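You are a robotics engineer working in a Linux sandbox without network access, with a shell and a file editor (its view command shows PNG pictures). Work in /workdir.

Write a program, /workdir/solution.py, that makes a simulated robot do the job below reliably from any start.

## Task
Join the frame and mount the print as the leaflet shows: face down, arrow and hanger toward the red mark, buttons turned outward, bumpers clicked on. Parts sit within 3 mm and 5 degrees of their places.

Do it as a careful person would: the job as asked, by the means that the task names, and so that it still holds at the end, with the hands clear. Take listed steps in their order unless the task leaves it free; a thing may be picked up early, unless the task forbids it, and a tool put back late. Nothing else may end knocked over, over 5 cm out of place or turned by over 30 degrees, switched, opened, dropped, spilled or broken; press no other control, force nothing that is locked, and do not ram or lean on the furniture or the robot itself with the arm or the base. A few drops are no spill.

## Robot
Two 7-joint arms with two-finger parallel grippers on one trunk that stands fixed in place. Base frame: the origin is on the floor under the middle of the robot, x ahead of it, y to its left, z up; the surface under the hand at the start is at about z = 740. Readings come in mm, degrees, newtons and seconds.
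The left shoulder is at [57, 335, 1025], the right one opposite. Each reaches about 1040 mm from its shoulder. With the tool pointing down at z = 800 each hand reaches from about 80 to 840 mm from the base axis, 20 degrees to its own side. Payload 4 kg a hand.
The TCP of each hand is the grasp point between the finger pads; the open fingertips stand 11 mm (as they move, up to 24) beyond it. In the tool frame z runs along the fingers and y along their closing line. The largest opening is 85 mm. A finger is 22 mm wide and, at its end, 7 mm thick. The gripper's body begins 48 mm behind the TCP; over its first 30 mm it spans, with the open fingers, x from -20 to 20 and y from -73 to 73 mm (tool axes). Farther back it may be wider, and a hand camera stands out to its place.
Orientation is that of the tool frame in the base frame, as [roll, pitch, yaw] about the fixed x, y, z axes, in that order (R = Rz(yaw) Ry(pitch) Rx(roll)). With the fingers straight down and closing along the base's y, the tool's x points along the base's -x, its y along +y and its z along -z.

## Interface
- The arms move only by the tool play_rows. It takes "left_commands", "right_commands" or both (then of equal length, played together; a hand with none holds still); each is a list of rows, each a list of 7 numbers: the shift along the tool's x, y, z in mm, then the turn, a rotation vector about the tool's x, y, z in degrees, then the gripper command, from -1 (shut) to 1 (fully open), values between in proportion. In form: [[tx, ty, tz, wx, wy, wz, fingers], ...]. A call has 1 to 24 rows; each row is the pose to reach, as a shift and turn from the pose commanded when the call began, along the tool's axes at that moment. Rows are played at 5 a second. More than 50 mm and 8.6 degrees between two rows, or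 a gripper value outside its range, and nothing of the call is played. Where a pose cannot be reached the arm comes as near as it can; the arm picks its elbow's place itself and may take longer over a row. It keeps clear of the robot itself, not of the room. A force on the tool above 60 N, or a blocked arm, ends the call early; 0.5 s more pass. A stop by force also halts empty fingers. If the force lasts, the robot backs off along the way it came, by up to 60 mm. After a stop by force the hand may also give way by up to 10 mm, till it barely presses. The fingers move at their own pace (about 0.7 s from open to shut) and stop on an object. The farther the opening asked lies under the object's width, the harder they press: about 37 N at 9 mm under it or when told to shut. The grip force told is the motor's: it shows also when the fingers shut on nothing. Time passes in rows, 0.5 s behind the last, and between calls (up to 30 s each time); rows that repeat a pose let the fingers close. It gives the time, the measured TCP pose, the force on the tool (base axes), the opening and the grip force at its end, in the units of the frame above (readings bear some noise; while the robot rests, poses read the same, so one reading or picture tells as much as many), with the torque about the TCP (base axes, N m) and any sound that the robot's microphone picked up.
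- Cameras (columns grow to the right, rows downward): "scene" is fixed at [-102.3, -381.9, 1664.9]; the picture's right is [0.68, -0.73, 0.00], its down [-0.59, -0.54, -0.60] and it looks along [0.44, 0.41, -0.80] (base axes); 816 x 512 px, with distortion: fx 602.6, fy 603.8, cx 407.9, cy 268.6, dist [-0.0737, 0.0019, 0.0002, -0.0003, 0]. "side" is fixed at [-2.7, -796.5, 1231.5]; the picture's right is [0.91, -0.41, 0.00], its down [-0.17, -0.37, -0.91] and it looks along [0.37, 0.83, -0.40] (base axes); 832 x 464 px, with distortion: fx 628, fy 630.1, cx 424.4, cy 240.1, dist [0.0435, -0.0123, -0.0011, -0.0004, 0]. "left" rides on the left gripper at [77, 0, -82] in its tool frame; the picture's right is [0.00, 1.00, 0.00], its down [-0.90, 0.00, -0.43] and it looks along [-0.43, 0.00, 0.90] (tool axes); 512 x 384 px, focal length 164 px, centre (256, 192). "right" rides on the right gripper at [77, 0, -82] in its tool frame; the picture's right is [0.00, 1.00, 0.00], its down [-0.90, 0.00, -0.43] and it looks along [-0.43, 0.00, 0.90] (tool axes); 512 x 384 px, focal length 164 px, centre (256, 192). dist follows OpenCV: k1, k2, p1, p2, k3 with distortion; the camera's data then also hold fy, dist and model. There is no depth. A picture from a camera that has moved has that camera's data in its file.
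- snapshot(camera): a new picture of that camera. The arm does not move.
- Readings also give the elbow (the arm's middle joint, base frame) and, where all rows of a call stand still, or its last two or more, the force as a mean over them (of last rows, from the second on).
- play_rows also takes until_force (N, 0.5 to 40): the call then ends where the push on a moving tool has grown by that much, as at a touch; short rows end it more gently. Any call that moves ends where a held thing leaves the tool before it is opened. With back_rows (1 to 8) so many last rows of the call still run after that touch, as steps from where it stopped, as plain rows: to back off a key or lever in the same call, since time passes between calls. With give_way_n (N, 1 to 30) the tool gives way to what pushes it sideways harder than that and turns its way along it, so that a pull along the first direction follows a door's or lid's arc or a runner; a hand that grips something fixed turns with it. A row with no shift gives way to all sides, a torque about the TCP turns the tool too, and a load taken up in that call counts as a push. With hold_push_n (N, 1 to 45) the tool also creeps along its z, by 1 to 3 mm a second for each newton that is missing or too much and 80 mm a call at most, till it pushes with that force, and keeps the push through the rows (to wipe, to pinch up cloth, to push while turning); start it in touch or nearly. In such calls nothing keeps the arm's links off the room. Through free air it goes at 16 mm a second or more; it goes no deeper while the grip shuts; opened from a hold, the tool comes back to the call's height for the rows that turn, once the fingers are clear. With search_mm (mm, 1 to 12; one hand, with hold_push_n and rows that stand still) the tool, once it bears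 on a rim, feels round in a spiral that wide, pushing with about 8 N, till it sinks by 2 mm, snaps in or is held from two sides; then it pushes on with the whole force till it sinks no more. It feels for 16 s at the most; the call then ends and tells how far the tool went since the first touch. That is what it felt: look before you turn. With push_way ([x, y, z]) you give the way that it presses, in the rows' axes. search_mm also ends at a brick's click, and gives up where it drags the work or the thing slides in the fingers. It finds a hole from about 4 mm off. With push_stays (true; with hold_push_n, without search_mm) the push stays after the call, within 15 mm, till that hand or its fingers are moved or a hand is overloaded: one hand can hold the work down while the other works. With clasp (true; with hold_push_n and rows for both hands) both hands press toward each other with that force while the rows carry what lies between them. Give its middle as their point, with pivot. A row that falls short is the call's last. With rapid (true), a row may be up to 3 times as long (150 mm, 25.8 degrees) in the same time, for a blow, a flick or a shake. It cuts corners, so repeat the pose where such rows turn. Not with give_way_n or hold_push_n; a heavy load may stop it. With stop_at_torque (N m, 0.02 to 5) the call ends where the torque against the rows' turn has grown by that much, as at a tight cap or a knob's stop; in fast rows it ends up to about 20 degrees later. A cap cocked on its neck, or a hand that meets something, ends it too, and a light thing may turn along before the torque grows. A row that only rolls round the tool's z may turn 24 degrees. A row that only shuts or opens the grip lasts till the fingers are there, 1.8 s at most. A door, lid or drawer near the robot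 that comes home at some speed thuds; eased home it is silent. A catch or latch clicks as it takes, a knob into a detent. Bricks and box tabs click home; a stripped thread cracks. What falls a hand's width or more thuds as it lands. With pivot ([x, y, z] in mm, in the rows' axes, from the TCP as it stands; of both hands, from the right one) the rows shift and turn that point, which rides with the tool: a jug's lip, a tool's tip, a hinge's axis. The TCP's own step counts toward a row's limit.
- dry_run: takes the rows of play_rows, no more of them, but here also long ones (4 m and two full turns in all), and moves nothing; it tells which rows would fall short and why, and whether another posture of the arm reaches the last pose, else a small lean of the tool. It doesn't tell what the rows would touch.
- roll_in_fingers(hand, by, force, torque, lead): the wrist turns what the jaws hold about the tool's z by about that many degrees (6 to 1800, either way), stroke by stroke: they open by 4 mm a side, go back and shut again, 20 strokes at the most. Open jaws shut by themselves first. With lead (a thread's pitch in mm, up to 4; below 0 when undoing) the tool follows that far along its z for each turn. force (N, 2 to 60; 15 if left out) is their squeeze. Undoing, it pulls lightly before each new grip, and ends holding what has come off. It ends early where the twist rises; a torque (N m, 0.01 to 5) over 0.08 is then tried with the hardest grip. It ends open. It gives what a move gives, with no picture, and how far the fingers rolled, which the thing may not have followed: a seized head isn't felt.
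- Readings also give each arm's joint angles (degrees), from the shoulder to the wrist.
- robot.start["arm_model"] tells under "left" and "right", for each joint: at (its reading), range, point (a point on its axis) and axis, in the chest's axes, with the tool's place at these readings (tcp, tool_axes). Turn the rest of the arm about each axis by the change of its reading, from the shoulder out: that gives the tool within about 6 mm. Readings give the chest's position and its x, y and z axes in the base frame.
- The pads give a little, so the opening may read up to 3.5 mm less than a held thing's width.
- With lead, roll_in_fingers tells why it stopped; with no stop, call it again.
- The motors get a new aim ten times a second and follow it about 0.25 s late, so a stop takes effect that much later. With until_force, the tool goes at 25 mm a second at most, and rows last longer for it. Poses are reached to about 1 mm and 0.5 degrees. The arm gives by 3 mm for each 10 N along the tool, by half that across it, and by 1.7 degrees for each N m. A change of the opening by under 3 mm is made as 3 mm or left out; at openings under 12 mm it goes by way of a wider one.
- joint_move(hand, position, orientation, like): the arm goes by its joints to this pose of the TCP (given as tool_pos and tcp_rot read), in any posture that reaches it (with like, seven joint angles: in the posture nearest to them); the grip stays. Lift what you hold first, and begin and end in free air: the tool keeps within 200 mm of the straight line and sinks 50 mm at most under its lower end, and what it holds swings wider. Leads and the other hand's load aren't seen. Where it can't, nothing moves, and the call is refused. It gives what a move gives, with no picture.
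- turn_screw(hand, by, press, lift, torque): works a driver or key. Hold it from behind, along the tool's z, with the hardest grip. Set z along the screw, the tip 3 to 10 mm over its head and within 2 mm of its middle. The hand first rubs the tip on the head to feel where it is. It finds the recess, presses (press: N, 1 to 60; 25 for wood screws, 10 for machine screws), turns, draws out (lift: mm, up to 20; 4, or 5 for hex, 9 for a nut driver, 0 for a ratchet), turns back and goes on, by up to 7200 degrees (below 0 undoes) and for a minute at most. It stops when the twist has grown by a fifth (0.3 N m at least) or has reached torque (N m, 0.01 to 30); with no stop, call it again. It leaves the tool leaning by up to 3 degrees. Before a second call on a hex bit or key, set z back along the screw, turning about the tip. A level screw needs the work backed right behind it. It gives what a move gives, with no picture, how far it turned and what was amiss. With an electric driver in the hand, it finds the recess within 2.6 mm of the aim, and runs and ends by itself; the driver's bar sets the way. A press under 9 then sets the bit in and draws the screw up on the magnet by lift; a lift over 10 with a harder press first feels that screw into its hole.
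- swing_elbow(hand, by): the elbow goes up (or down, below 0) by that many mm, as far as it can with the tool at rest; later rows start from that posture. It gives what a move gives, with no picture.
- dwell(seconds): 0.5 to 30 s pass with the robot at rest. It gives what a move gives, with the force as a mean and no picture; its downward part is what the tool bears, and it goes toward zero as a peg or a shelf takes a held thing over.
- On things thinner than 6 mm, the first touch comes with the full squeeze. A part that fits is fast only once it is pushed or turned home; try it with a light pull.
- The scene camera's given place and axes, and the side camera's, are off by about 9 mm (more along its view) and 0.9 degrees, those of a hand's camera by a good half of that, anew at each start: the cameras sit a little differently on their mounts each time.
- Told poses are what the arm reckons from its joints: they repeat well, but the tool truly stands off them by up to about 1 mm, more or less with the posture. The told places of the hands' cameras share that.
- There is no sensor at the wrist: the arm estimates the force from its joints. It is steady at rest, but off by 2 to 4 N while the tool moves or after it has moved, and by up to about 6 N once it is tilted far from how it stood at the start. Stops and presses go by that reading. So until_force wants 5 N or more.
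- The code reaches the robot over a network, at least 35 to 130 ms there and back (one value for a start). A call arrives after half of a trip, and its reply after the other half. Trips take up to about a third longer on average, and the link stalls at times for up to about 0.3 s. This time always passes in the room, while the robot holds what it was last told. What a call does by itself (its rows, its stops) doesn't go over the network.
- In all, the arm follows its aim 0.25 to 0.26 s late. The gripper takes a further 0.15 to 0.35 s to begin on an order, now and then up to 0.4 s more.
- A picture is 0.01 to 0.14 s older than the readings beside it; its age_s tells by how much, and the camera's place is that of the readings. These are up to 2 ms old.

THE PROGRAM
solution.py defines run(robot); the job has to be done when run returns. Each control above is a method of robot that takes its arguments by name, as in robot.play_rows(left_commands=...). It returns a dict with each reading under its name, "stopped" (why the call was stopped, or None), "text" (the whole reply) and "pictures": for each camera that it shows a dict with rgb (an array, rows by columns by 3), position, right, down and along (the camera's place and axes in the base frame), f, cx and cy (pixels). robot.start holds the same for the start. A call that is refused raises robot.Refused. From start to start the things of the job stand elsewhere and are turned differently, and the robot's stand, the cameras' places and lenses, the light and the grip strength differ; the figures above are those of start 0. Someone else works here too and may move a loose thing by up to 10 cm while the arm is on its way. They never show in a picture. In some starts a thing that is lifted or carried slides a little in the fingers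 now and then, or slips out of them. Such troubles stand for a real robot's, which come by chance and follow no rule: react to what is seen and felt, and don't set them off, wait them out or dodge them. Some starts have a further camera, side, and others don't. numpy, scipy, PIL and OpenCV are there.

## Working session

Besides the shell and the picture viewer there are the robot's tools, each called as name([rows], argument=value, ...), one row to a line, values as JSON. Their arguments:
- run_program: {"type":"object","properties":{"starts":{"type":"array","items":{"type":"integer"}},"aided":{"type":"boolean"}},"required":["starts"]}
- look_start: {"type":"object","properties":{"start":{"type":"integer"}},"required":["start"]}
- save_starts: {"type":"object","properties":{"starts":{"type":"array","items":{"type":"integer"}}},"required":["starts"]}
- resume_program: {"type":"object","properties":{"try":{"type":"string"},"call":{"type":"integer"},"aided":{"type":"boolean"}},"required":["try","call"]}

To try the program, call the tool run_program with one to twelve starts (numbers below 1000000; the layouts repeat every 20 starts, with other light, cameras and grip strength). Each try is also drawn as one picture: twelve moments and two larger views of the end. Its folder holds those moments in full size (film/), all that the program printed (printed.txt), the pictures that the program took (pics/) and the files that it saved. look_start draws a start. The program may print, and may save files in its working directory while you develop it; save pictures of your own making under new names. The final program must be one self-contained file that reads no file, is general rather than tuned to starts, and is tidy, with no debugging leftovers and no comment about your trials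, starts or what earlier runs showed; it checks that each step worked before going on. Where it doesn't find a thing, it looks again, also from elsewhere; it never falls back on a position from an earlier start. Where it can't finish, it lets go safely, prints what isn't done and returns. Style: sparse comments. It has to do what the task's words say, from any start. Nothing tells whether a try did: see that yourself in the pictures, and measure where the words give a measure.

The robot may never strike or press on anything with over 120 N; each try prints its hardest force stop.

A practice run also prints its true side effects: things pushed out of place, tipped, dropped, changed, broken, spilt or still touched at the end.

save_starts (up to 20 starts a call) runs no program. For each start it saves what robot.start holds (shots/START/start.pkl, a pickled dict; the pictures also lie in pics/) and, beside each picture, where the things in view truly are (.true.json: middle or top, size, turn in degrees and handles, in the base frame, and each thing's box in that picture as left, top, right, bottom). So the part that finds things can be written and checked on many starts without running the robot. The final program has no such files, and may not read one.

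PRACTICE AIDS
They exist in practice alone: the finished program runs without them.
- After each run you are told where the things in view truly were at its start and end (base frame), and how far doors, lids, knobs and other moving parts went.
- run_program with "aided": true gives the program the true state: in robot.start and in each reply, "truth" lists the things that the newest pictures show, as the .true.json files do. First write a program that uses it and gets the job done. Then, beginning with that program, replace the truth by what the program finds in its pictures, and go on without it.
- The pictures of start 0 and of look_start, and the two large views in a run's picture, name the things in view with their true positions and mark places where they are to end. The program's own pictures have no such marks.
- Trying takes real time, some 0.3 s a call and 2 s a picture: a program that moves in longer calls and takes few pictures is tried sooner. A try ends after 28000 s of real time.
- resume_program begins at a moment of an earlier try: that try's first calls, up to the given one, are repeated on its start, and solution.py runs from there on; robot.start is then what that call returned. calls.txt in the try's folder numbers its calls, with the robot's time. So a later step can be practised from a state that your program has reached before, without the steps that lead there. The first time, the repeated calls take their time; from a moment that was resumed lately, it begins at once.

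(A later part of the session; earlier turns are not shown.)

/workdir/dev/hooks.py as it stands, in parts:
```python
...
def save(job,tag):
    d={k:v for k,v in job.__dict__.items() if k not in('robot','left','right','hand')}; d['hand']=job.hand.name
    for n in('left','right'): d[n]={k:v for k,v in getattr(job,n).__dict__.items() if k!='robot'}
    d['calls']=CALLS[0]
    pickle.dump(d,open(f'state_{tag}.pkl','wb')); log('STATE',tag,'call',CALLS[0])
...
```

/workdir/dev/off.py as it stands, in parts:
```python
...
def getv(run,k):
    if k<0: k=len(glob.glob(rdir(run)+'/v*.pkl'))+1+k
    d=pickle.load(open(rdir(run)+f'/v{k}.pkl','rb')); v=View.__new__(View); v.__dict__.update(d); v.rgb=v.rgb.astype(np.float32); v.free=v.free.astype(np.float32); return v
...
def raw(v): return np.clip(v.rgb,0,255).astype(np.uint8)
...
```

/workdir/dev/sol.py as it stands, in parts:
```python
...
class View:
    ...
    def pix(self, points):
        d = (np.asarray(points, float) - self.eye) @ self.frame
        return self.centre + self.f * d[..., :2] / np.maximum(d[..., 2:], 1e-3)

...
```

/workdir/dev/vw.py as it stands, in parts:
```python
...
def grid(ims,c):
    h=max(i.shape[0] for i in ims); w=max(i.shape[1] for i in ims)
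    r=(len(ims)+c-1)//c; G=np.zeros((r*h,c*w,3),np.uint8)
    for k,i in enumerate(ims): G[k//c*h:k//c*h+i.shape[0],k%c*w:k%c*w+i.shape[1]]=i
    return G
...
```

```bash
cd /workdir; cut -c1-230 runs/044_start50/log.txt | awk '/VIEW 50 /{p=1} /VIEW 53 /{p=0} p'; echo; echo ==== 35; cut -c1-230 runs/044_start35/log.txt | awk '/STATE 8/{p=1} p' | grep -v '^#' | cut -c1-170 | head -130
```

```text
VIEW 50 left [541.57 35.66 834.1 225.1 0.07 0.07]
socket [0.57 0.49 0. 0. ] 1.0
#337 l [545.62 44.33 816.72 225.23 -1.65 -11.89] err [-0.09 -0.93 0.18 -0.11 -0.18 0.23] gap 10.9 F [0.9 1.2 1.3] T [-0.09 0.28 0.04] q [ 36 42 6 92 2 35 -79]
#338 l [545.62 44.33 808.42 225.23 -1.65 -11.89] err [-0.19 -0.23 3.28 -0.24 -0.06 -0.05] gap 10.9 F [-2. 0.3 5.3] T [0.09 0.29 0.05] {'bears': True} q [ 37 42 6 93 2 34 -79]
#339 l [540.07 45.1 808.42 225.23 -1.65 -11.89] err [ 1.26 -0.4 0.08 -0.16 0.1 -0.19] gap 10.9 F [2.9 1.5 0.5] T [-0.13 0.07 0.16] {'bears': True} q [ 37 42 6 94 2 33 -80]
#340 l [546.93 44.15 807.9 225.23 0. 0. ] err [-0.1 0.25 0. 0.07 0. -0.28] gap 10.9 F [1.9 1.4 2.1] T [-0.47 -0.06 0.14] {'bears': True} q [ 31 48 2 79 -2 53 -74]
#341 l [548.81 43.89 803.9 225.23 0. 0. ] err [-0.98 0.21 1.1 -0.03 0.07 -0.07] gap 10.9 F [-0.3 1.8 4.4] T [-0.32 0.25 0.2 ] {'bears': True} q [ 31 48 2 79 -2 53 -74]
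sunk -6.399999999999977 [-0.3 1.8 4.4]
#342 l [548.81 43.89 803.9 225.23 0. 0. ] err [-0.68 0.01 0.9 -0.03 0.07 -0.07] gap 20.3 F [-2.1 3.6 5. ] T [-0.4 0.01 0.12] {'bears': True} q [ 31 48 2 78 -2 53 -74]
#343 l [548.81 43.89 905. 225.23 0. 0. ] err [-0.28 0.01 -0.1 -0.03 0.07 -0.07] gap 29.6 F [-2. 0.7 0.7] T [-0.04 -0.13 -0.02] q [ 31 41 2 72 -2 66 -74]
#344 l [494.95 -10.74 905. 225.23 0. 0. ] err [-0.22 -0.16 -0. -0.03 0.07 -0.07] gap 29.6 F [-0.4 0.6 0.3] T [-0.03 0.11 0.18] q [ 39 40 2 76 -2 65 -82]
#345 l [494.95 -10.74 823. 225.23 0. 0. ] err [-0.42 0.54 -0.6 -0.03 0.07 -0.07] gap 29.6 F [-0.6 1.4 1.7] T [-0.29 0. 0.22] q [ 39 45 2 81 -2 53 -82]
VIEW 51 left [494.47 -10.93 821.86 225.2 0.07 -0.07]
socket colour 0.016377471
#348 l [494.95 -10.74 905. 225.23 0. 0. ] err [ 0.38 -0.26 0.2 -0.03 0.07 -0.07] gap 29.6 F [-1.5 1.5 0.6] T [-0.24 -0.11 0.11] q [ 38 40 1 76 -1 65 -83]
#349 l [549.18 43.93 905. 225.23 0. 0. ] err [-0.75 -0.42 -0.2 -0.03 0.07 -0.07] gap 29.6 F [-0.2 1. -0.8] T [-0.21 0.08 0.11] q [ 31 41 1 72 -1 66 -75]
#350 l [549.18 43.93 828. 225.23 0. 0. ] err [ 0.25 -0.22 -0.1 -0.03 0.07 -0.07] gap 29.6 F [-0.4 0.8 -0.4] T [-0.23 0.06 0.06] q [ 31 47 2 77 -1 56 -74]
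#351 l [549.18 43.93 828.6 225.23 0. 0. ] err [ 0.25 -0.12 0.3 -0.03 0.07 -0.07] gap 29.6 F [ 0.3 0.4 -1.2] T [-0.19 0.13 0.14] q [ 31 47 2 77 -1 56 -74]
#352 l [549.18 43.93 828.6 225.23 0. 0. ] err [ 0.35 -0.12 0.3 -0.03 0.07 -0.07] gap 29.6 F [ 0.2 0.4 -1.5] T [-0.2 0.15 0.14] q [ 31 47 2 77 -1 56 -74]
#353 l [549.18 43.93 828.6 225.23 0. 0. ] err [ 0.35 -0.12 0.3 -0.03 0.07 -0.07] gap 0.0 F [ 0.1 0.5 -1.5] T [-0.22 0.13 0.12] {'bears': True} q [ 31 47 2 77 -1 56 -74]
#354 l [549.18 43.93 797.6 225.23 0. 0. ] err [-0.15 0.18 19.7 -0.03 0.07 -0.07] gap 0.0 F [-1.1 -0.7 1.3] T [ 0.1 -0.12 0.07] {'until_force': 6} TOUCH q [ 31 48 2 78 -1 55 -74]
felt 12.699999999999932
#355 l [549.03 44.1 828. 225.23 0. 0. ] err [ 0.1 -0.1 -0.9 -0.03 0.07 -0.07] gap 0.0 F [ 0.2 0.5 -2.2] T [-0.1 0.07 0.01] q [ 31 47 2 77 -1 56 -74]
#356 l [549.03 44.1 905. 225.23 0. 0. ] err [ 0.7 0.5 -0.6 -0.03 -0.28 0.28] gap 30.0 F [-0.3 2.6 1. ] T [-0.4 0.08 0.15] q [ 31 42 2 72 -2 67 -74]
#357 l [494.95 -10.74 905. 225.23 0. 0. ] err [ 0.28 -0.06 -0.2 0.07 0.07 -0.07] gap 30.0 F [-1.2 1.6 -0.9] T [-0.23 0. 0.09] q [ 39 40 2 76 -1 65 -82]
#358 l [494.95 -10.74 823. 225.23 0. 0. ] err [ 0.28 -0.06 -0.3 0.07 -0. 0.14] gap 30.0 F [ 1.1 0.1 -1. ] T [-0.11 0.32 0.12] q [ 39 46 2 81 -2 54 -82]
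VIEW 52 left [495.47 -11.13 821.93 225.3 -0.07 0.07]
examined [549.18 43.93 781. 225.23] 0.65556955 [548.95 43.14 781. 44. ] 0
plan 0.455 left [548.95 43.14 811.3 44. -0. 0. ] 19.0 None
#361 l [494.95 -10.74 828. 225.23 0. 0. ] err [ 0.18 0.14 0.1 0.07 -0.07 0.07] gap 18.7 F [0.4 0.6 0.2] T [-0.07 0.16 -0.09] q [ 39 45 2 81 -2 54 -82]
#363 l [548.95 43.14 866.3 44. 0. 0. ] err [-0.02 0.06 0. -0.1 -0.14 0. ] gap 18.7 F [-0.6 1. 0.6] T [-0.13 -0.12 0.01] q [ 9 52 -44 74 35 68 82]

==== 35
STATE 8 call 192
VIEW 32 right [418.17 79.9 879.5 -90.3 -0. -0.4 ]
jig [0.18 0.35 0. 0.11] 0.9473684210526315
VIEW 33 left [398.32 30.74 905.07 -0.3 0.1 -0.2 ]
specks [array([268.03, 15.54, 752. , 1. ]), array([278.57, 189.37, 752. , 1. ])]
VIEW 34 left [345.16 15.03 822.2 -0.2 -0. -0.3 ]
examined [268.03 15.54 752. ] 0.87989557 [268.62 15.93 752. 52. ] 0
plan 0.415 left [268.62 15.93 782.3 52. -0. 0. ] 19.0 None
VIEW 35 left [269.23 16.04 835.87 51.8 0.16 -0.12]
pinch [268.62 15.93 782.3 52. -0. 0. ] 19.0 seen [268.71 16.14 752. 50.43] [ 0.1 0.2 0. -1.57] 0.92
grip [ -0.17 -0. -30.1 0. ] 10.7
VIEW 36 left [491.69 213.64 833.7 134.9 -0. -0.42]
socket [-0.28 0.05 0. 0. ] 1.0
sunk -6.5 [-2.4 0.7 5.6]
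VIEW 37 left [422.14 205.95 822.2 179.7 0.1 -0. ]
socket colour 0.025462568
felt 10.799999999999955
VIEW 38 left [420.92 206.14 822.13 180. 0.1 -0.2 ]
examined [498.51 206.4 781. 134.98] 0.8005246 [492.89 210.04 781. 44. ] 1
plan 9.623577274805273 left [485.7 203.1 807.98 44. 17.37 -17.98] 26.0 50
grip [ 10.47 -0. -27.1 0. ] 18.1
VIEW 39 left [403.36 177.16 822.76 90.1 -0.1 0.1 ]
examined [402.65 100.29 762. -0.02] 0.85443807 [403.09 102.13 762. 0. ] 0
plan 0.22499999999999987 left [403.09 102.13 792.3 180. -0. -0. ] 19.0 None
VIEW 40 left [403.24 102.4 845.9 180.3 0. 0. ]
pinch [403.09 102.13 792.3 180. -0. -0. ] 19.0 seen [402.93 102.4 762. -0.75] [-0.16 0.28 0. -0.75] 0.8
grip [ 0.11 0. -30.6 0. ] 10.7
VIEW 41 left [491.78 213.24 835.03 134.8 -0.07 -0.21]
socket [-0.38 -0.18 0. 0. ] 1.0
sunk -6.400000000000091 [-1.7 0.8 2.6]
VIEW 42 left [420.88 206.53 821.76 179.8 -0.1 -0.1 ]
socket colour 0.011181051
felt 1.0
pressed 781.4 [-8.5 2.7 39.8]
felt 1.0
pressed 781.4 [-9.7 5.5 44. ]
felt 0.8999999999999773
VIEW 43 left [397.42 31.17 903.77 -0.1 -0. -0.2 ]
specks [array([278.38, 189.49, 752. , 1. ])]
VIEW 44 right [279.26 112.17 822.8 -90.1 -0.3 0. ]
examined [278.38 189.49 752. ] 0.8823442 [279.83 185.86 752. 152. ] 0
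plan 2.685 left [284.2 183.54 781.78 152. 5.63 10.6 ] 19.0 None
VIEW 45 left [284.25 184.04 835.46 151.99 5.77 10.64]
pinch [284.2 183.54 781.78 152. 5.63 10.6 ] 19.0 seen [279.64 185.74 752. 154.71] [-0.2 -0.12 0. 2.71] 0.9230769230769231
grip [ 4.71 0. -29.4 0. ] 10.7
VIEW 46 left [348.49 154.64 822.53 134.9 -0.07 -0.21]
examined [402.65 100.29 762. -0.02] 0.86512387 [402.56 101.21 762. 136. ] 0
plan 0.005 left [402.56 101.21 792.3 136. -0. -0. ] 19.0 None
VIEW 47 left [402.74 100.78 846.23 135.9 -0.07 0.21]
pinch [402.56 101.21 792.3 136. -0. -0. ] 19.0 seen [402.05 101.21 762. 135.26] [-0.51 -0. 0. -0.74] 0.92
grip [ -0. -0. -30.6 0. ] 10.7
VIEW 48 left [329.69 198.45 834.33 224.9 -0.14 0. ]
socket [ 0.33 -0.42 0. 0. ] 1.0
sunk -6.600000000000023 [-1.5 -1.5 3.8]
VIEW 49 left [282.99 151.05 822.5 225. -0.07 -0.07]
socket colour 0.009512483
felt 1.0
pressed 781.5 [-4.2 5.7 38.3]
felt 0.8999999999999773
VIEW 50 left [396.79 30.83 904.77 0. -0.4 0.1 ]
specks []
VIEW 51 left [398.25 170.82 904.33 -0.1 -0.1 0.2 ]
specks [array([331.18, 261.02, 752. , 1. ])]
VIEW 52 right [331.44 182.54 822.86 -90. 0.1 -0.1 ]
examined [331.18 261.02 752. ] 0.88400954 [332.11 258.53 752. 0. ] 0
plan 5.324999999999999 left [332.11 253.61 781.63 90. 12. -0. ] 26.0 None
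!! l [332.11 253.61 836.63 90. 12. -0. ] pose [335.24 246.9 844.6 89.6 12.79 -0.97] Upset('the left hand was stopped: stopped in row 1 (left hand): the held thing left th
VIEW 53 right [335.84 174.24 823.26 -90. 0.1 -0.1 ]
examined [335.64 252.13 821.59] 0.84781057 [322.99 259.09 752. 0. ] 0
plan 5.422926669909767 left [322.99 254.17 781.63 90. 12. -0. ] 26.0 None
!! l [322.99 254.17 836.63 90. 12. -0. ] pose [348.94 302.2 900. 90.04 9. 0.5 ] Upset('the left hand was stopped: stopped in row 7 (left hand): the force on the tool pass
VIEW 54 left [348.91 229.56 822.63 269.8 -0.1 -0.1 ]
examined [348.73 305.89 876.69] 0 None None
VIEW 55 left [349.15 305.66 928.96 90.1 -0.1 -0.1 ]
specks [array([321.68, 259.66, 752. , 1. ]), array([486.85, 208.72, 781. , 0.79])]
VIEW 56 right [321.24 182. 822.2 -90. -0. -0.1 ]
examined [321.68 259.66 752. ] 0.8861259 [322.92 259.17 752. 0. ] 0
plan 5.465183647926278 left [322.92 254.26 781.63 90. 12. -0. ] 26.0 None
VIEW 57 left [323.66 254.5 836.18 89.91 12.3 0.08]
pinch [322.92 254.26 781.63 90. 12. -0. ] 26.0 seen [322.76 259.23 752. 0.38] [-0.15 0.05 0. 0.38] 1.0
grip [ 4.33 0. -29.4 0. ] 18.1
VIEW 58 left [348.38 154.74 822.13 134.8 0. 0.14]
examined [402.65 100.29 762. -0.02] 0.8501512 [403.68 100.02 762. 44. ] 0
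plan 0.44499999999999984 left [403.68 100.02 792.3 224. 0. -0. ] 19.0 None
VIEW 59 left [403.95 100.21 846.4 223.9 -0.07 -0.07]
pinch [403.68 100.02 792.3 224. 0. -0. ] 19.0 seen [403.29 100.13 762. 45.68] [-0.39 0.11 0. 1.68] 0.92
grip [ 0.3 0. -30.4 0. ] 11.1
VIEW 60 left [491.4 -13.06 834.3 224.8 -0. -0. ]
socket [ 0.46 -2.64 0. 0. ] 0.20833333333333334
VIEW 61 left [348.09 45.65 821.9 224.9 0. 0. ]
examined [402.65 100.29 762. -0.02] 0.89711165 [403.19 100.06 762. 44. ] 0
plan 0.445 left [403.19 100.06 792.3 224. 0. -0. ] 19.0 None
VIEW 62 left [403.04 100.12 846.13 224.2 0.14 -0.14]
pinch [403.19 100.06 792.3 224. 0. -0. ] 19.0 seen [403. 99.27 762. 44.64] [-0.19 -0.79 0. 0.64] 0.92
grip [ -0.45 -0. -29.9 0. ] 10.7
VIEW 63 left [490.31 -12.46 833.63 224.7 0.14 -0.14]
socket [-1.38 -1.05 0. 0. ] 0.2608695652173913
VIEW 64 left [348.49 46.65 822.63 225. -0.21 -0.07]
examined [402.65 100.29 762. -0.02] 0.8952652 [403.29 99.74 762. 44. ] 0
plan 0.445 left [403.29 99.74 792.3 224. 0. -0. ] 19.0 None
VIEW 65 left [402.64 99.52 846.1 224.1 -0. -0. ]
pinch [403.29 99.74 792.3 224. 0. -0. ] 19.0 seen [403.24 99.45 762. 45.03] [-0.05 -0.29 0. 1.03] 0.92
grip [ 0.03 -0. -30.4 0. ] 10.7
VIEW 66 left [491.39 -13.14 834.46 225.1 0.07 -0.07]
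socket [-1.36 -1.05 0. 0. ] 0.2916666666666667
VIEW 67 left [348.98 45.56 822.07 225.2 -0.21 0.07]
examined [402.65 100.29 762. -0.02] 0.8938324 [402.8 100.15 762. 44. ] 0
plan 0.445 left [402.8 100.15 792.3 224. 0. -0. ] 19.0 None
VIEW 68 left [403.53 100.02 846.73 224.3 -0.07 0.07]
pinch [402.8 100.15 792.3 224. 0. -0. ] 19.0 seen [402.77 99.9 762. 44.29] [-0.03 -0.25 0. 0.29] 0.92
grip [ -0.09 -0. -30.4 0. ] 10.7
VIEW 69 left [492.6 -12.35 834.1 224.8 0.14 0.14]
socket [ 0.06 -2.65 0. 0. ] 0.19047619047619047
```

```bash
cd /workdir/dev; cat > a_.py <<'E'
from off import *
def crop(r,k,p,h=45):
    v=getv(r,k); c=v.pix(np.array(p,float)).astype(int); im=np.pad(raw(v),((h,h),(h,h),(0,0)))
    return vw.up(im[c[1]:c[1]+2*h,c[0]:c[0]+2*h],4)
ims=[crop((44,41),k,(337,110,760)) for k in (38,41,43,44)]+[crop((44,50),k,(549,43,781)) for k in (50,51,52,54)]
vw.save('a',vw.grid(ims,4))
E
python3 a_.py
```

```text
(no output)
```

View /workdir/view/a.png

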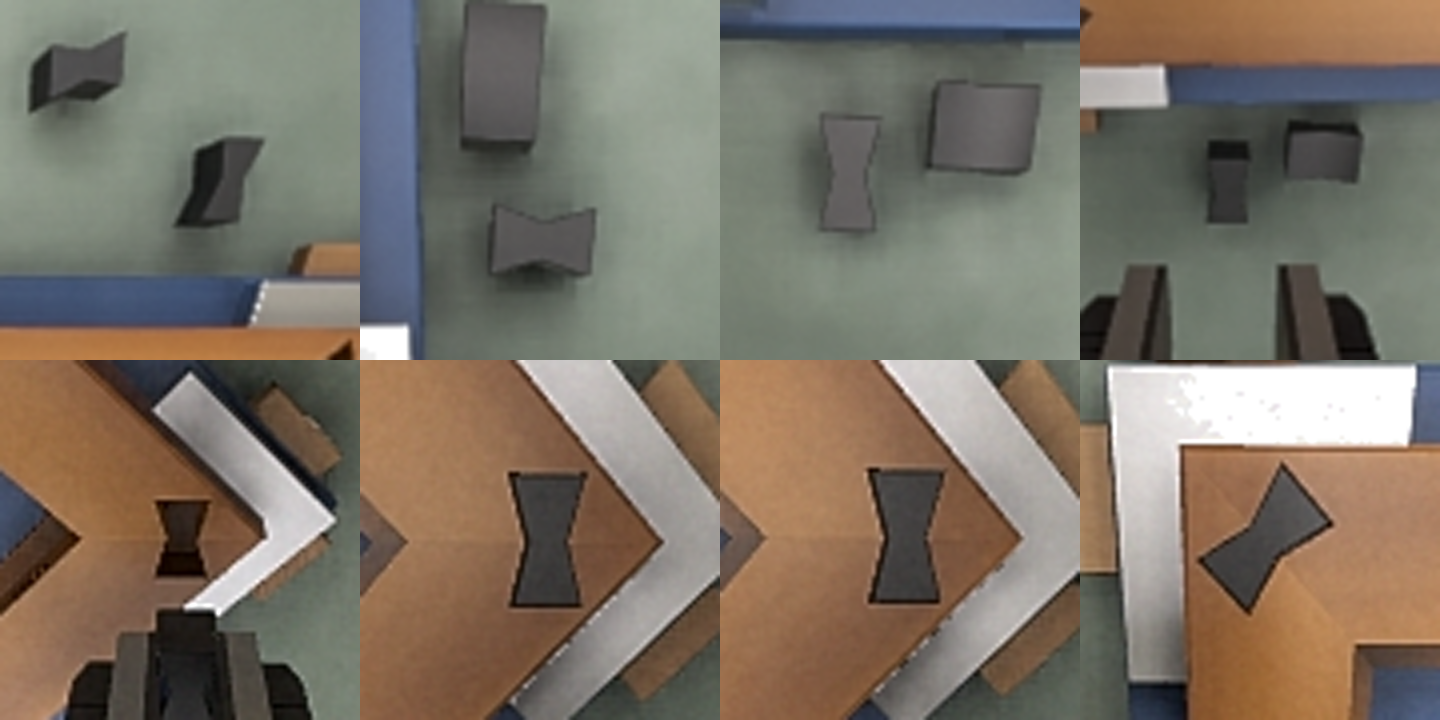

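```bash
cd /workdir; cut -c1-330 runs/044_start35/log.txt | awk '/VIEW 52 /{p=1} /VIEW 54 /{p=0} p'; cut -c1-330 runs/044_start35/log.txt | awk '/VIEW 56 /{p=1} /VIEW 57 /{p=0} p'; echo ==== 55;  grep -n -B9 -A8 '^!!' runs/044_start55/log.txt | cut -c1-300; ls runs/044_start35/film
```

```text
VIEW 52 right [331.44 182.54 822.86 -90. 0.1 -0.1 ]
examined [331.18 261.02 752. ] 0.88400954 [332.11 258.53 752. 0. ] 0
plan 5.324999999999999 left [332.11 253.61 781.63 90. 12. -0. ] 26.0 None
#381 r [331.15 184.02 940. -90.02 0. 0. ] err [-0.45 -0.62 -1. 0.02 -0. -0.1 ] gap 30.4 F [1.2 0.2 0.8] T [-0.05 0.27 -0.06] q [ 47 46 -34 64 24 76 12]
#382 r [ 420. -430. 1070. -90. 0. 0.] err [-0.3 0.9 0.5 -0. -0. -0.1] gap 30.4 F [0.8 0.6 1.3] T [-0.14 0.32 -0.13] q [-36 10 -25 92 4 79 101]
#383 l [332.11 253.61 836.63 90. 12. -0. ] err [ 2.83 -7.91 8.27 -0.6 0.39 -1.02] gap 35.3 F [ 2.6 -7.3 20.3] T [ 0.19 0.14 -0.1 ] q [ 4 24 -32 128 36 43 27]
#384 l [332.11 253.61 836.63 90. 12. -0. ] err [ 3.23 -6.21 7.67 -0.61 0.09 -1.11] gap 35.3 F [ 2.1 -17.3 36.2] T [ 0.56 -0.12 -0.09] q [ 3 24 -32 128 36 43 28]
!! l [332.11 253.61 836.63 90. 12. -0. ] pose [335.24 246.9 844.6 89.6 12.79 -0.97] Upset('the left hand was stopped: stopped in row 1 (left hand): the held thing left the tool; the commanded pose is now the measured one')
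#386 l [335.24 246.9 844.6 89.6 12.79 -0.97] err [ 1.3 -1.4 1.1 -0.26 0.29 -0.55] gap 54.4 F [ 2.9 -0.7 2.1] T [0.12 0.07 0.08] {'bears': True} q [ 5 24 -32 128 36 44 26]
#387 l [335.24 246.9 874.6 89.6 12.79 -0.97] err [ 5.2 0.1 -1.1 0.07 -0.7 -0.28] gap 50.8 F [12.2 -1. -4.7] T [-0.01 -0.04 -0.07] q [ 1 21 -34 125 31 48 33]
#388 l [335.24 246.9 874.6 89.6 12.79 -0.97] err [ 3.8 1.1 -1.1 -0.24 -0.21 -0.45] gap 50.4 F [18.3 0.9 -5.8] T [ 0.11 -0.06 -0.22] q [ 1 20 -34 126 31 48 33]
#389 l [335.24 246.9 940. 89.6 0. 0. ] err [-8.1 1.6 -1.3 -0.1 0.4 0.5] gap 50.0 F [-0.5 1.1 -1.5] T [-0.08 0.03 0.12] q [-27 9 -49 122 9 53 64]
#390 l [335.24 246.9 940. 89.6 0. 0. ] err [-0.7 0.4 -0.5 0.3 0.1 0.4] gap 49.6 F [-1.5 0.5 0. ] T [-0.1 -0.18 0.27] q [-27 10 -48 121 9 53 63]
#391 l [ 420. 430. 1070. 90. 0. 0.] err [-0.36 1.5 -0.2 0.3 0.1 0.3 ] gap 49.6 F [ 0.3 -0.7 -1. ] T [ 0.23 -0.02 0.03] q [-46 12 -38 91 8 80 98]
#392 r [335.61 175.13 828. -90.02 0. 0. ] err [-0.11 -0.33 0.8 0.02 -0. -0.1 ] gap 30.4 F [0. 2. 0.2] T [-0.44 0.22 -0.18] q [ 48 51 -27 74 24 60 12]
#393 r [335.61 175.13 823. -90.02 0. 0. ] err [-0.21 -0.13 0.8 0.02 -0. -0.1 ] gap 30.4 F [ 0.5 -0.8 -0.2] T [ 0. 0.3 -0.03] q [ 48 51 -27 75 24 60 12]
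VIEW 53 right [335.84 174.24 823.26 -90. 0.1 -0.1 ]
examined [335.64 252.13 821.59] 0.84781057 [322.99 259.09 752. 0. ] 0
plan 5.422926669909767 left [322.99 254.17 781.63 90. 12. -0. ] 26.0 None
#396 r [335.61 175.13 940. -90.02 0. 0. ] err [-0.11 0.07 -0.2 0.02 -0. -0.1 ] gap 30.4 F [ 0.5 -0.5 0.3] T [-0.01 0.23 0. ] q [ 47 44 -31 66 22 75 15]
#397 r [ 420. -430. 1070. -90. 0. 0.] err [-0.5 0.8 0.5 -0. -0. -0.1] gap 30.4 F [1.1 1.5 0.4] T [-0.26 0.26 -0.19] q [-30 10 -17 92 3 79 103]
!! l [322.99 254.17 836.63 90. 12. -0. ] pose [348.94 302.2 900. 90.04 9. 0.5 ] Upset('the left hand was stopped: stopped in row 7 (left hand): the force on the tool passed its limit at 60 N (the readings are from after the stop); the commanded pose is now the measured one')
#399 l [348.94 302.2 900. 90.04 9. 0.5 ] err [ 0.9 0.3 -0.1 -0.02 0. -0.2 ] gap 39.7 F [ 0.4 1.6 -1.3] T [-0.09 -0.19 0.09] {'bears': True} q [-20 17 -42 124 26 50 51]
#400 l [348.94 302.2 930. 90.04 9. 0.5 ] err [-0.1 0.2 0.3 -0.02 0. -0.2 ] gap 39.9 F [ 0.5 1.3 -2. ] T [-0.22 0.14 -0.03] q [-23 13 -44 121 21 55 57]
#402 l [348.7 228.89 905. 269.98 0. 0. ] err [ 0.03 0.31 0.2 -0.08 -0.1 -0.3 ] gap 30.0 F [-0.9 1.7 -0.8] T [-0.11 -0.18 0.1 ] q [ 9 12 -12 124 3 45 -113]
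#403 l [348.7 228.89 823. 269.98 0. 0. ] err [ 0.03 0.61 -0.3 -0.18 -0.1 -0.1 ] gap 30.0 F [-1.7 1.9 -0.4] T [-0.19 -0.12 0.15] q [ 10 23 -11 130 9 27 -118]
VIEW 56 right [321.24 182. 822.2 -90. -0. -0.1 ]
examined [321.68 259.66 752. ] 0.8861259 [322.92 259.17 752. 0. ] 0
plan 5.465183647926278 left [322.92 254.26 781.63 90. 12. -0. ] 26.0 None
#417 r [321.65 182.66 940. -90.02 0. 0. ] err [-0.05 -0.26 -0.6 0.02 -0. -0.1 ] gap 30.4 F [1.8 1.3 1.7] T [-0.3 0.26 -0.02] q [ 50 44 -26 66 18 74 15]
#418 r [ 420. -430. 1070. -90. 0. 0.] err [-0.4 1. 1. -0. -0. -0.1] gap 30.4 F [ 1.2 0.6 -0.7] T [-0.16 0.29 -0.06] q [-24 9 -10 92 2 79 104]
#419 l [322.92 254.26 836.63 90. 12. -0. ] err [ 0.52 -0.26 0.67 -0.09 0.2 0.08] gap 26.0 F [-0.5 2.4 -0.6] T [-0.26 0.07 0.15] q [ 1 26 -35 130 38 42 25]
==== 55
335-VIEW 46 right [332.04 187. 822.7 -90.1 0. 0.3 ]
336-examined [331.8 264.38 752. ] 0.83082986 [331.69 260.18 752. 0. ] 0
337-plan 5.324999999999999 left [331.69 255.27 781.63 90. 12. -0. ] 26.0 None
338-#334 r [332. 187.38 940. -89.85 0. 0. ] err [-0.3 -0.28 -1. -0.25 0. 0.4 ] gap 29.6 F [-1. 0. -0.9] T [0.02 0.09 0.04] q [ 47 46 -33 63 24 77 13]
339-#335 r [ 420. -430. 1070. -90. 0. 0.] err [ 1.4 0.7 1.3 0.3 -0.2 -0. ] gap 29.6 F [-0.5 -0.8 -1.3] T [ 0.26 -0.06 -0.04] q [-35 10 -24 91 5 79 101]
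340-#336 l [331.69 255.27 836.63 90. 12. -0. ] err [ 0.36 -3.81 3.47 -0.09 0.4 -0.81] gap 37.6 F [ 1.8 -5. 10.9] T [ 0.6 0.03 -0.05] q [ 8 24 -26 129 34 40 30]
341-VIEW 47 left [332.16 252.46 839.25 89.81 12.4 -0.83]
342-pinch [331.69 255.27 781.63 90. 12. -0. ] 26.0 seen [331.93 260.77 752. 0.15] [0.24 0.59 0. 0.15] 1.0
343-#339 l [331.93 255.86 801.63 90.15 12. -0. ] err [ 2.52 -11.9 14.07 -0.64 0.99 -0.9 ] gap 40.8 F [ 0.5 -21.9 43.1] T [1.58 0.21 0.18] q [ 12 28 -23 130 38 37 24]
344:!! l [331.93 255.86 801.63 90.15 12. -0. ] pose [333.55 242.86 816.1 88.97 14.28 -1.23] Upset('the left hand was stopped: stopped in row 1 (left hand): the force on the tool passed its limit at 76 N (the readings are from after the stop); the commanded pose is now the measured one')
345-#341 l [333.55 242.86 816.1 88.97 14.28 -1.23] err [-2.9 -0.5 -1. -0.23 0.21 0.53] gap 56.0 F [ 1.1 -0.2 0.7] T [0.28 0.17 0.3 ] {'bears': True} q [ 14 28 -22 129 38 39 23]
346-#342 l [333.55 242.86 850. 88.97 14.28 -1.23] err [ 2.9 1.5 -2.5 0.06 -1.1 -0.36] gap 54.7 F [ 1.2 0.4 -0.8] T [0.22 0.08 0.13] q [ 10 23 -26 128 33 42 30]
347-#343 l [333.55 242.86 940. 88.97 0. 0. ] err [ 1. 1.6 -0.7 0.33 -0.3 -0.4 ] gap 54.7 F [ 1.9 0.9 -0.1] T [0.09 0.26 0.04] q [-17 8 -38 122 6 51 67]
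348-#344 l [ 420. 430. 1070. 90. 0. 0.] err [-0.55 2.86 -0.8 0.3 -0.5 -0.1 ] gap 54.7 F [0.7 0. 0.2] T [0.13 0.08 0. ] q [-40 11 -28 92 5 79 101]
349-#345 r [334.25 171.68 828. -89.85 0. 0. ] err [-1.55 -1.18 -0.5 0.15 -0. 0.1 ] gap 29.6 F [-1.4 0.4 -1. ] T [ 0. -0.13 0.03] q [ 47 50 -27 76 24 60 12]
350-#346 r [334.25 171.68 823. -89.85 0. 0. ] err [-1.25 -0.88 -0.1 0.15 -0.1 0.1 ] gap 29.6 F [-1.3 0.4 -0.2] T [ 0.03 -0.18 -0.03] q [ 47 51 -27 76 24 59 12]
351-VIEW 48 right [333.16 171.46 822.13 -89.7 -0.1 0.1 ]
352-examined [334.05 248.68 793.23] 0.89674467 [331.81 260.42 752. 0. ] 0
00_0s.png
01_36s.png
02_62s.png
03_100s.png
04_129s.png
05_182s.png
06_229s.png
07_321s.png
08_400s.png
09_554s.png
10_652s.png
11_749s.png
```

```bash
cd /workdir; cut -c1-190 runs/044_start55/log.txt | awk '/VIEW 48 /{p=1} /STATE 7/{p=0} p' | grep -v '^#'
```

```text
VIEW 48 right [333.16 171.46 822.13 -89.7 -0.1 0.1 ]
examined [334.05 248.68 793.23] 0.89674467 [331.81 260.42 752. 0. ] 0
plan 5.335441986360653 left [331.81 255.5 781.63 90. 12. -0. ] 26.0 None
VIEW 49 left [332.07 256.52 834.3 90.3 12. 0.06]
pinch [331.81 255.5 781.63 90. 12. -0. ] 26.0 seen [331.83 260.46 752. 0.19] [0.01 0.04 0. 0.19] 1.0
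grip [ 5.21 0. -30. 0. ] 17.9
VIEW 50 left [348.51 156.51 821.93 135.2 -0.35 0.07]
examined [403.21 101.94 762. 0.15] 0.85783136 [403.63 101.75 762. 44. ] 0
plan 0.445 left [403.63 101.75 792.3 224. 0. -0. ] 19.0 None
VIEW 51 left [403.94 101.97 846.13 224.2 -0.14 0. ]
pinch [403.63 101.75 792.3 224. 0. -0. ] 19.0 seen [403.44 101.68 762. 44.94] [-0.19 -0.08 0. 0.94] 0.8461538461538461
grip [ -0.43 -0. -30.5 0. ] 10.9
VIEW 52 left [492.8 -11.09 834.8 225. 0.07 0.07]
socket [ 0.32 -1. 0. 0. ] 1.0
sunk -6.800000000000068 [-1.2 1.1 4.1]
VIEW 53 left [445.79 -59.08 822.2 225.2 0.07 0.07]
socket colour 0.014642436
felt 0.5
pressed 781.1 [-10.5 8.2 40.6]
felt 0.7000000000000455
VIEW 54 left [398.41 32.72 904.16 0.2 -0. 0.1 ]
specks []
VIEW 55 left [398.36 172.08 904.63 0.2 -0.1 0.2 ]
specks []
VIEW 56 left [418.75 102.96 903.8 90. 0. -0. ]
specks [array([553.22, 14.72, 752. , 0.55])]
VIEW 57 left [418.7 172.04 903.73 269.9 0.2 -0.2 ]
specks []
VIEW 58 left [418.85 12.65 904.1 90.3 -0. 0. ]
specks [array([553.15, 15.97, 752. , 0.56])]
VIEW 59 left [328.75 102.15 904.6 0.4 -0.1 -0. ]
specks []
VIEW 60 left [478.11 102.68 904.23 180.1 -0.1 0.1 ]
specks [array([550.56, 12.85, 752. , 0.69])]
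VIEW 61 left [ 419.44 -147.5 904.63 90.2 0.1 0.1 ]
specks []
VIEW 62 left [357.83 381.7 960.17 0.3 0.1 -0.2 ]
specks []
VIEW 63 left [438.09 382.38 959.66 180.1 -0.1 -0.1 ]
specks []
VIEW 64 left [ 359.29 -177.43 903.93 -0. -0.2 -0.1 ]
specks []
VIEW 65 left [397.99 32.37 904.03 -0. -0.2 -0.1 ]
specks []
VIEW 66 left [397.45 171.95 904.1 0.4 -0.1 -0. ]
specks []
VIEW 67 left [418.07 102.1 904.03 90.1 0.1 0.1 ]
specks [array([553.2 , 14.53, 752. , 0.55])]
VIEW 68 left [476.25 15.16 822.3 180. -0. 0. ]
examined [553.2 14.53 752. ] 0.8260598 [551.04 14.31 752. 8. ] 0
plan 3.906253234738977 left [546.1 14.65 781.78 -4. -0.84 -11.97] 22.74241043471967 None
VIEW 69 left [547.11 15.68 836.3 -4.07 -0.56 -11.99]
pinch [546.1 14.65 781.78 -4. -0.84 -11.97] 22.74241043471967 seen [550.95 14.74 752. 9.51] [-0.09 0.43 0. 1.51] 0.9565217391304348
grip [ 5.2 0. -30.2 0. ] 11.2
VIEW 70 left [348.62 157.11 822.16 135.3 -0.14 -0. ]
examined [403.21 101.94 762. 0.15] 0.8511819 [403.04 101.54 762. 136. ] 0
plan 0.005 left [403.04 101.54 792.3 136. -0. -0. ] 19.0 None
VIEW 71 left [403.26 102.14 846.63 135.9 -0.21 -0.07]
pinch [403.04 101.54 792.3 136. -0. -0. ] 19.0 seen [402.94 101.81 762. 135.28] [-0.1 0.28 0. -0.72] 0.8846153846153846
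grip [ -0.09 -0. -30.3 0. ] 10.9
VIEW 72 left [330.63 3.72 834.66 135.4 -0.07 -0.07]
socket [-0. -0.45 0. 0. ] 1.0
sunk -6.600000000000023 [ 0.4 -1.5 2. ]
VIEW 73 left [283.31 50.51 822.03 135.3 -0.07 0.21]
socket colour 0.018879995
felt 0.900000000000091
pressed 781.1 [-5.2 7.5 39.5]
felt 0.8000000000000682
```

```bash
cd /workdir; cut -c1-190 runs/044_start55/log.txt | awk '/STATE 8/{p=1} /VIEW 46 /{p=0} p' | grep -v '^#'; cut -c1-190 runs/044_start55/log.txt | awk '/STATE 7/{p=1} p' | grep -v '^#' | head -40;  cd dev; cat > a_.py <<'E'
from off import *
r=(44,55)
vw.save('a',vw.grid([raw(getv(r,k)) for k in (32,38,45,56,74,75)],3))
E
python3 a_.py
```

```text
STATE 8 call 195
VIEW 32 right [418.51 82. 878.9 -90. 0. 0.2 ]
jig [0.28 0.47 0. 0.07] 0.9632352941176471
VIEW 33 left [399.35 33.16 904.6 0. 0. -0. ]
specks [array([268.8 , 17.14, 752. , 1. ]), array([279.1 , 190.63, 752. , 1. ]), array([332.03, 264.91, 752. , 0.94])]
VIEW 34 left [346.92 17.06 822.64 0. 0. -0.4 ]
examined [268.8 17.14 752. ] 0.850806 [269.53 17.52 752. 48. ] 0
plan 0.435 left [269.53 17.52 782.3 48. -0. 0. ] 19.0 None
VIEW 35 left [269.66 18.3 836.47 47.9 0.15 -0.13]
pinch [269.53 17.52 782.3 48. -0. 0. ] 19.0 seen [269.37 17.77 752. 50.38] [-0.16 0.25 0. 2.38] 0.8695652173913043
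grip [ -1.27 -0. -30.2 0. ] 10.9
VIEW 36 left [491.52 217.32 833.4 135.3 -0. 0. ]
socket [-0.1 -0.62 0. 0. ] 1.0
sunk -6.2999999999999545 [-1.3 0. 2.2]
VIEW 37 left [421.79 208. 822.26 180. 0.1 -0.1 ]
socket colour 0.017369037
felt 0.8000000000000682
pressed 781.2 [-9.2 3.1 39. ]
felt 0.900000000000091
VIEW 38 left [398.45 32.68 903.7 0.2 -0.1 -0. ]
specks [array([279.25, 190.67, 752. , 1. ]), array([332.16, 264.47, 752. , 0.83])]
VIEW 39 right [279.99 113.5 822.2 -89.7 0. -0.2 ]
examined [279.25 190.67 752. ] 0.8677494 [279.92 187.48 752. 156. ] 0
plan 2.705 left [284.44 185.47 781.78 156. 4.88 10.96] 19.0 None
VIEW 40 left [285.3 186.66 836.22 155.89 4.87 10.64]
pinch [284.44 185.47 781.78 156. 4.88 10.96] 19.0 seen [279.62 187.45 752. 155.35] [-0.3 -0.03 0. -0.65] 0.9545454545454546
grip [ 4.7 0. -29.8 0. ] 10.9
VIEW 41 left [348.91 156.81 822.1 135.2 0.07 -0.07]
examined [403.21 101.94 762. 0.15] 0.84463996 [402.58 102.41 762. 136. ] 0
plan 0.005 left [402.58 102.41 792.3 136. -0. -0. ] 19.0 None
VIEW 42 left [402.84 103.54 846.06 135.7 0.07 -0.21]
pinch [402.58 102.41 792.3 136. -0. -0. ] 19.0 seen [402.71 102.91 762. 135.31] [ 0.13 0.49 0. -0.69] 0.8846153846153846
grip [ -0.01 0. -30.5 0. ] 10.9
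VIEW 43 left [330.09 201.61 833.97 225.2 -0.21 0.07]
socket [ 0.16 -0.28 0. 0. ] 1.0
sunk -6.400000000000091 [1.5 0.3 4.6]
VIEW 44 left [283. 153.22 822.3 225.2 -0.14 -0.14]
socket colour 0.012028346
felt 1.2000000000000455
pressed 781.6 [-5.4 4. 40.3]
felt 1.0
pressed 781.4000000000001 [-6.1 3.8 46.2]
felt 1.0
pressed 781.3000000000001 [-6. 3.4 51.3]
felt 1.1000000000000227
VIEW 45 left [398.91 32.31 904.36 0. -0.1 0.1 ]
specks [array([331.8 , 264.38, 752. , 0.88])]
STATE 7 call 514
VIEW 74 right [417.01 82.42 878.67 -89.8 -0.2 -0.1 ]
jig [ 0.43 -0.7 0. -0.15] 0.9555555555555556
edge 1.9

felt -0.3000000000000682
felt -0.3000000000000682
STATE 6 call 554
VIEW 75 right [418.48 80.86 880.3 -89.8 0.6 0.2 ]
jig [-0.18 -0.24 0. 0.03] 0.9626865671641791
edge 1.6

felt 6.2999999999999545
sweep 180 0.5291803737221699
felt 5.899999999999977
sweep 270 0.4291803737221471
felt 5.0
sweep 0 0.4291803737221471
felt 4.699999999999932
sweep 90 2.02918037372217
felt 5.899999999999977
sweep 180 0.4291803737221471
felt 6.100000000000023
sweep 270 0.4291803737221471
felt 5.600000000000023
sweep 0 5.929180373722147
felt 6.100000000000023
sweep 90 11.929180373722147
felt 6.100000000000023
sweep 180 0.5291803737221699
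felt 6.199999999999932
sweep 270 1.3291803737221244
felt 5.600000000000023
sweep 0 5.729180373722102
felt 6.199999999999932
sweep 90 12.129180373722193
```

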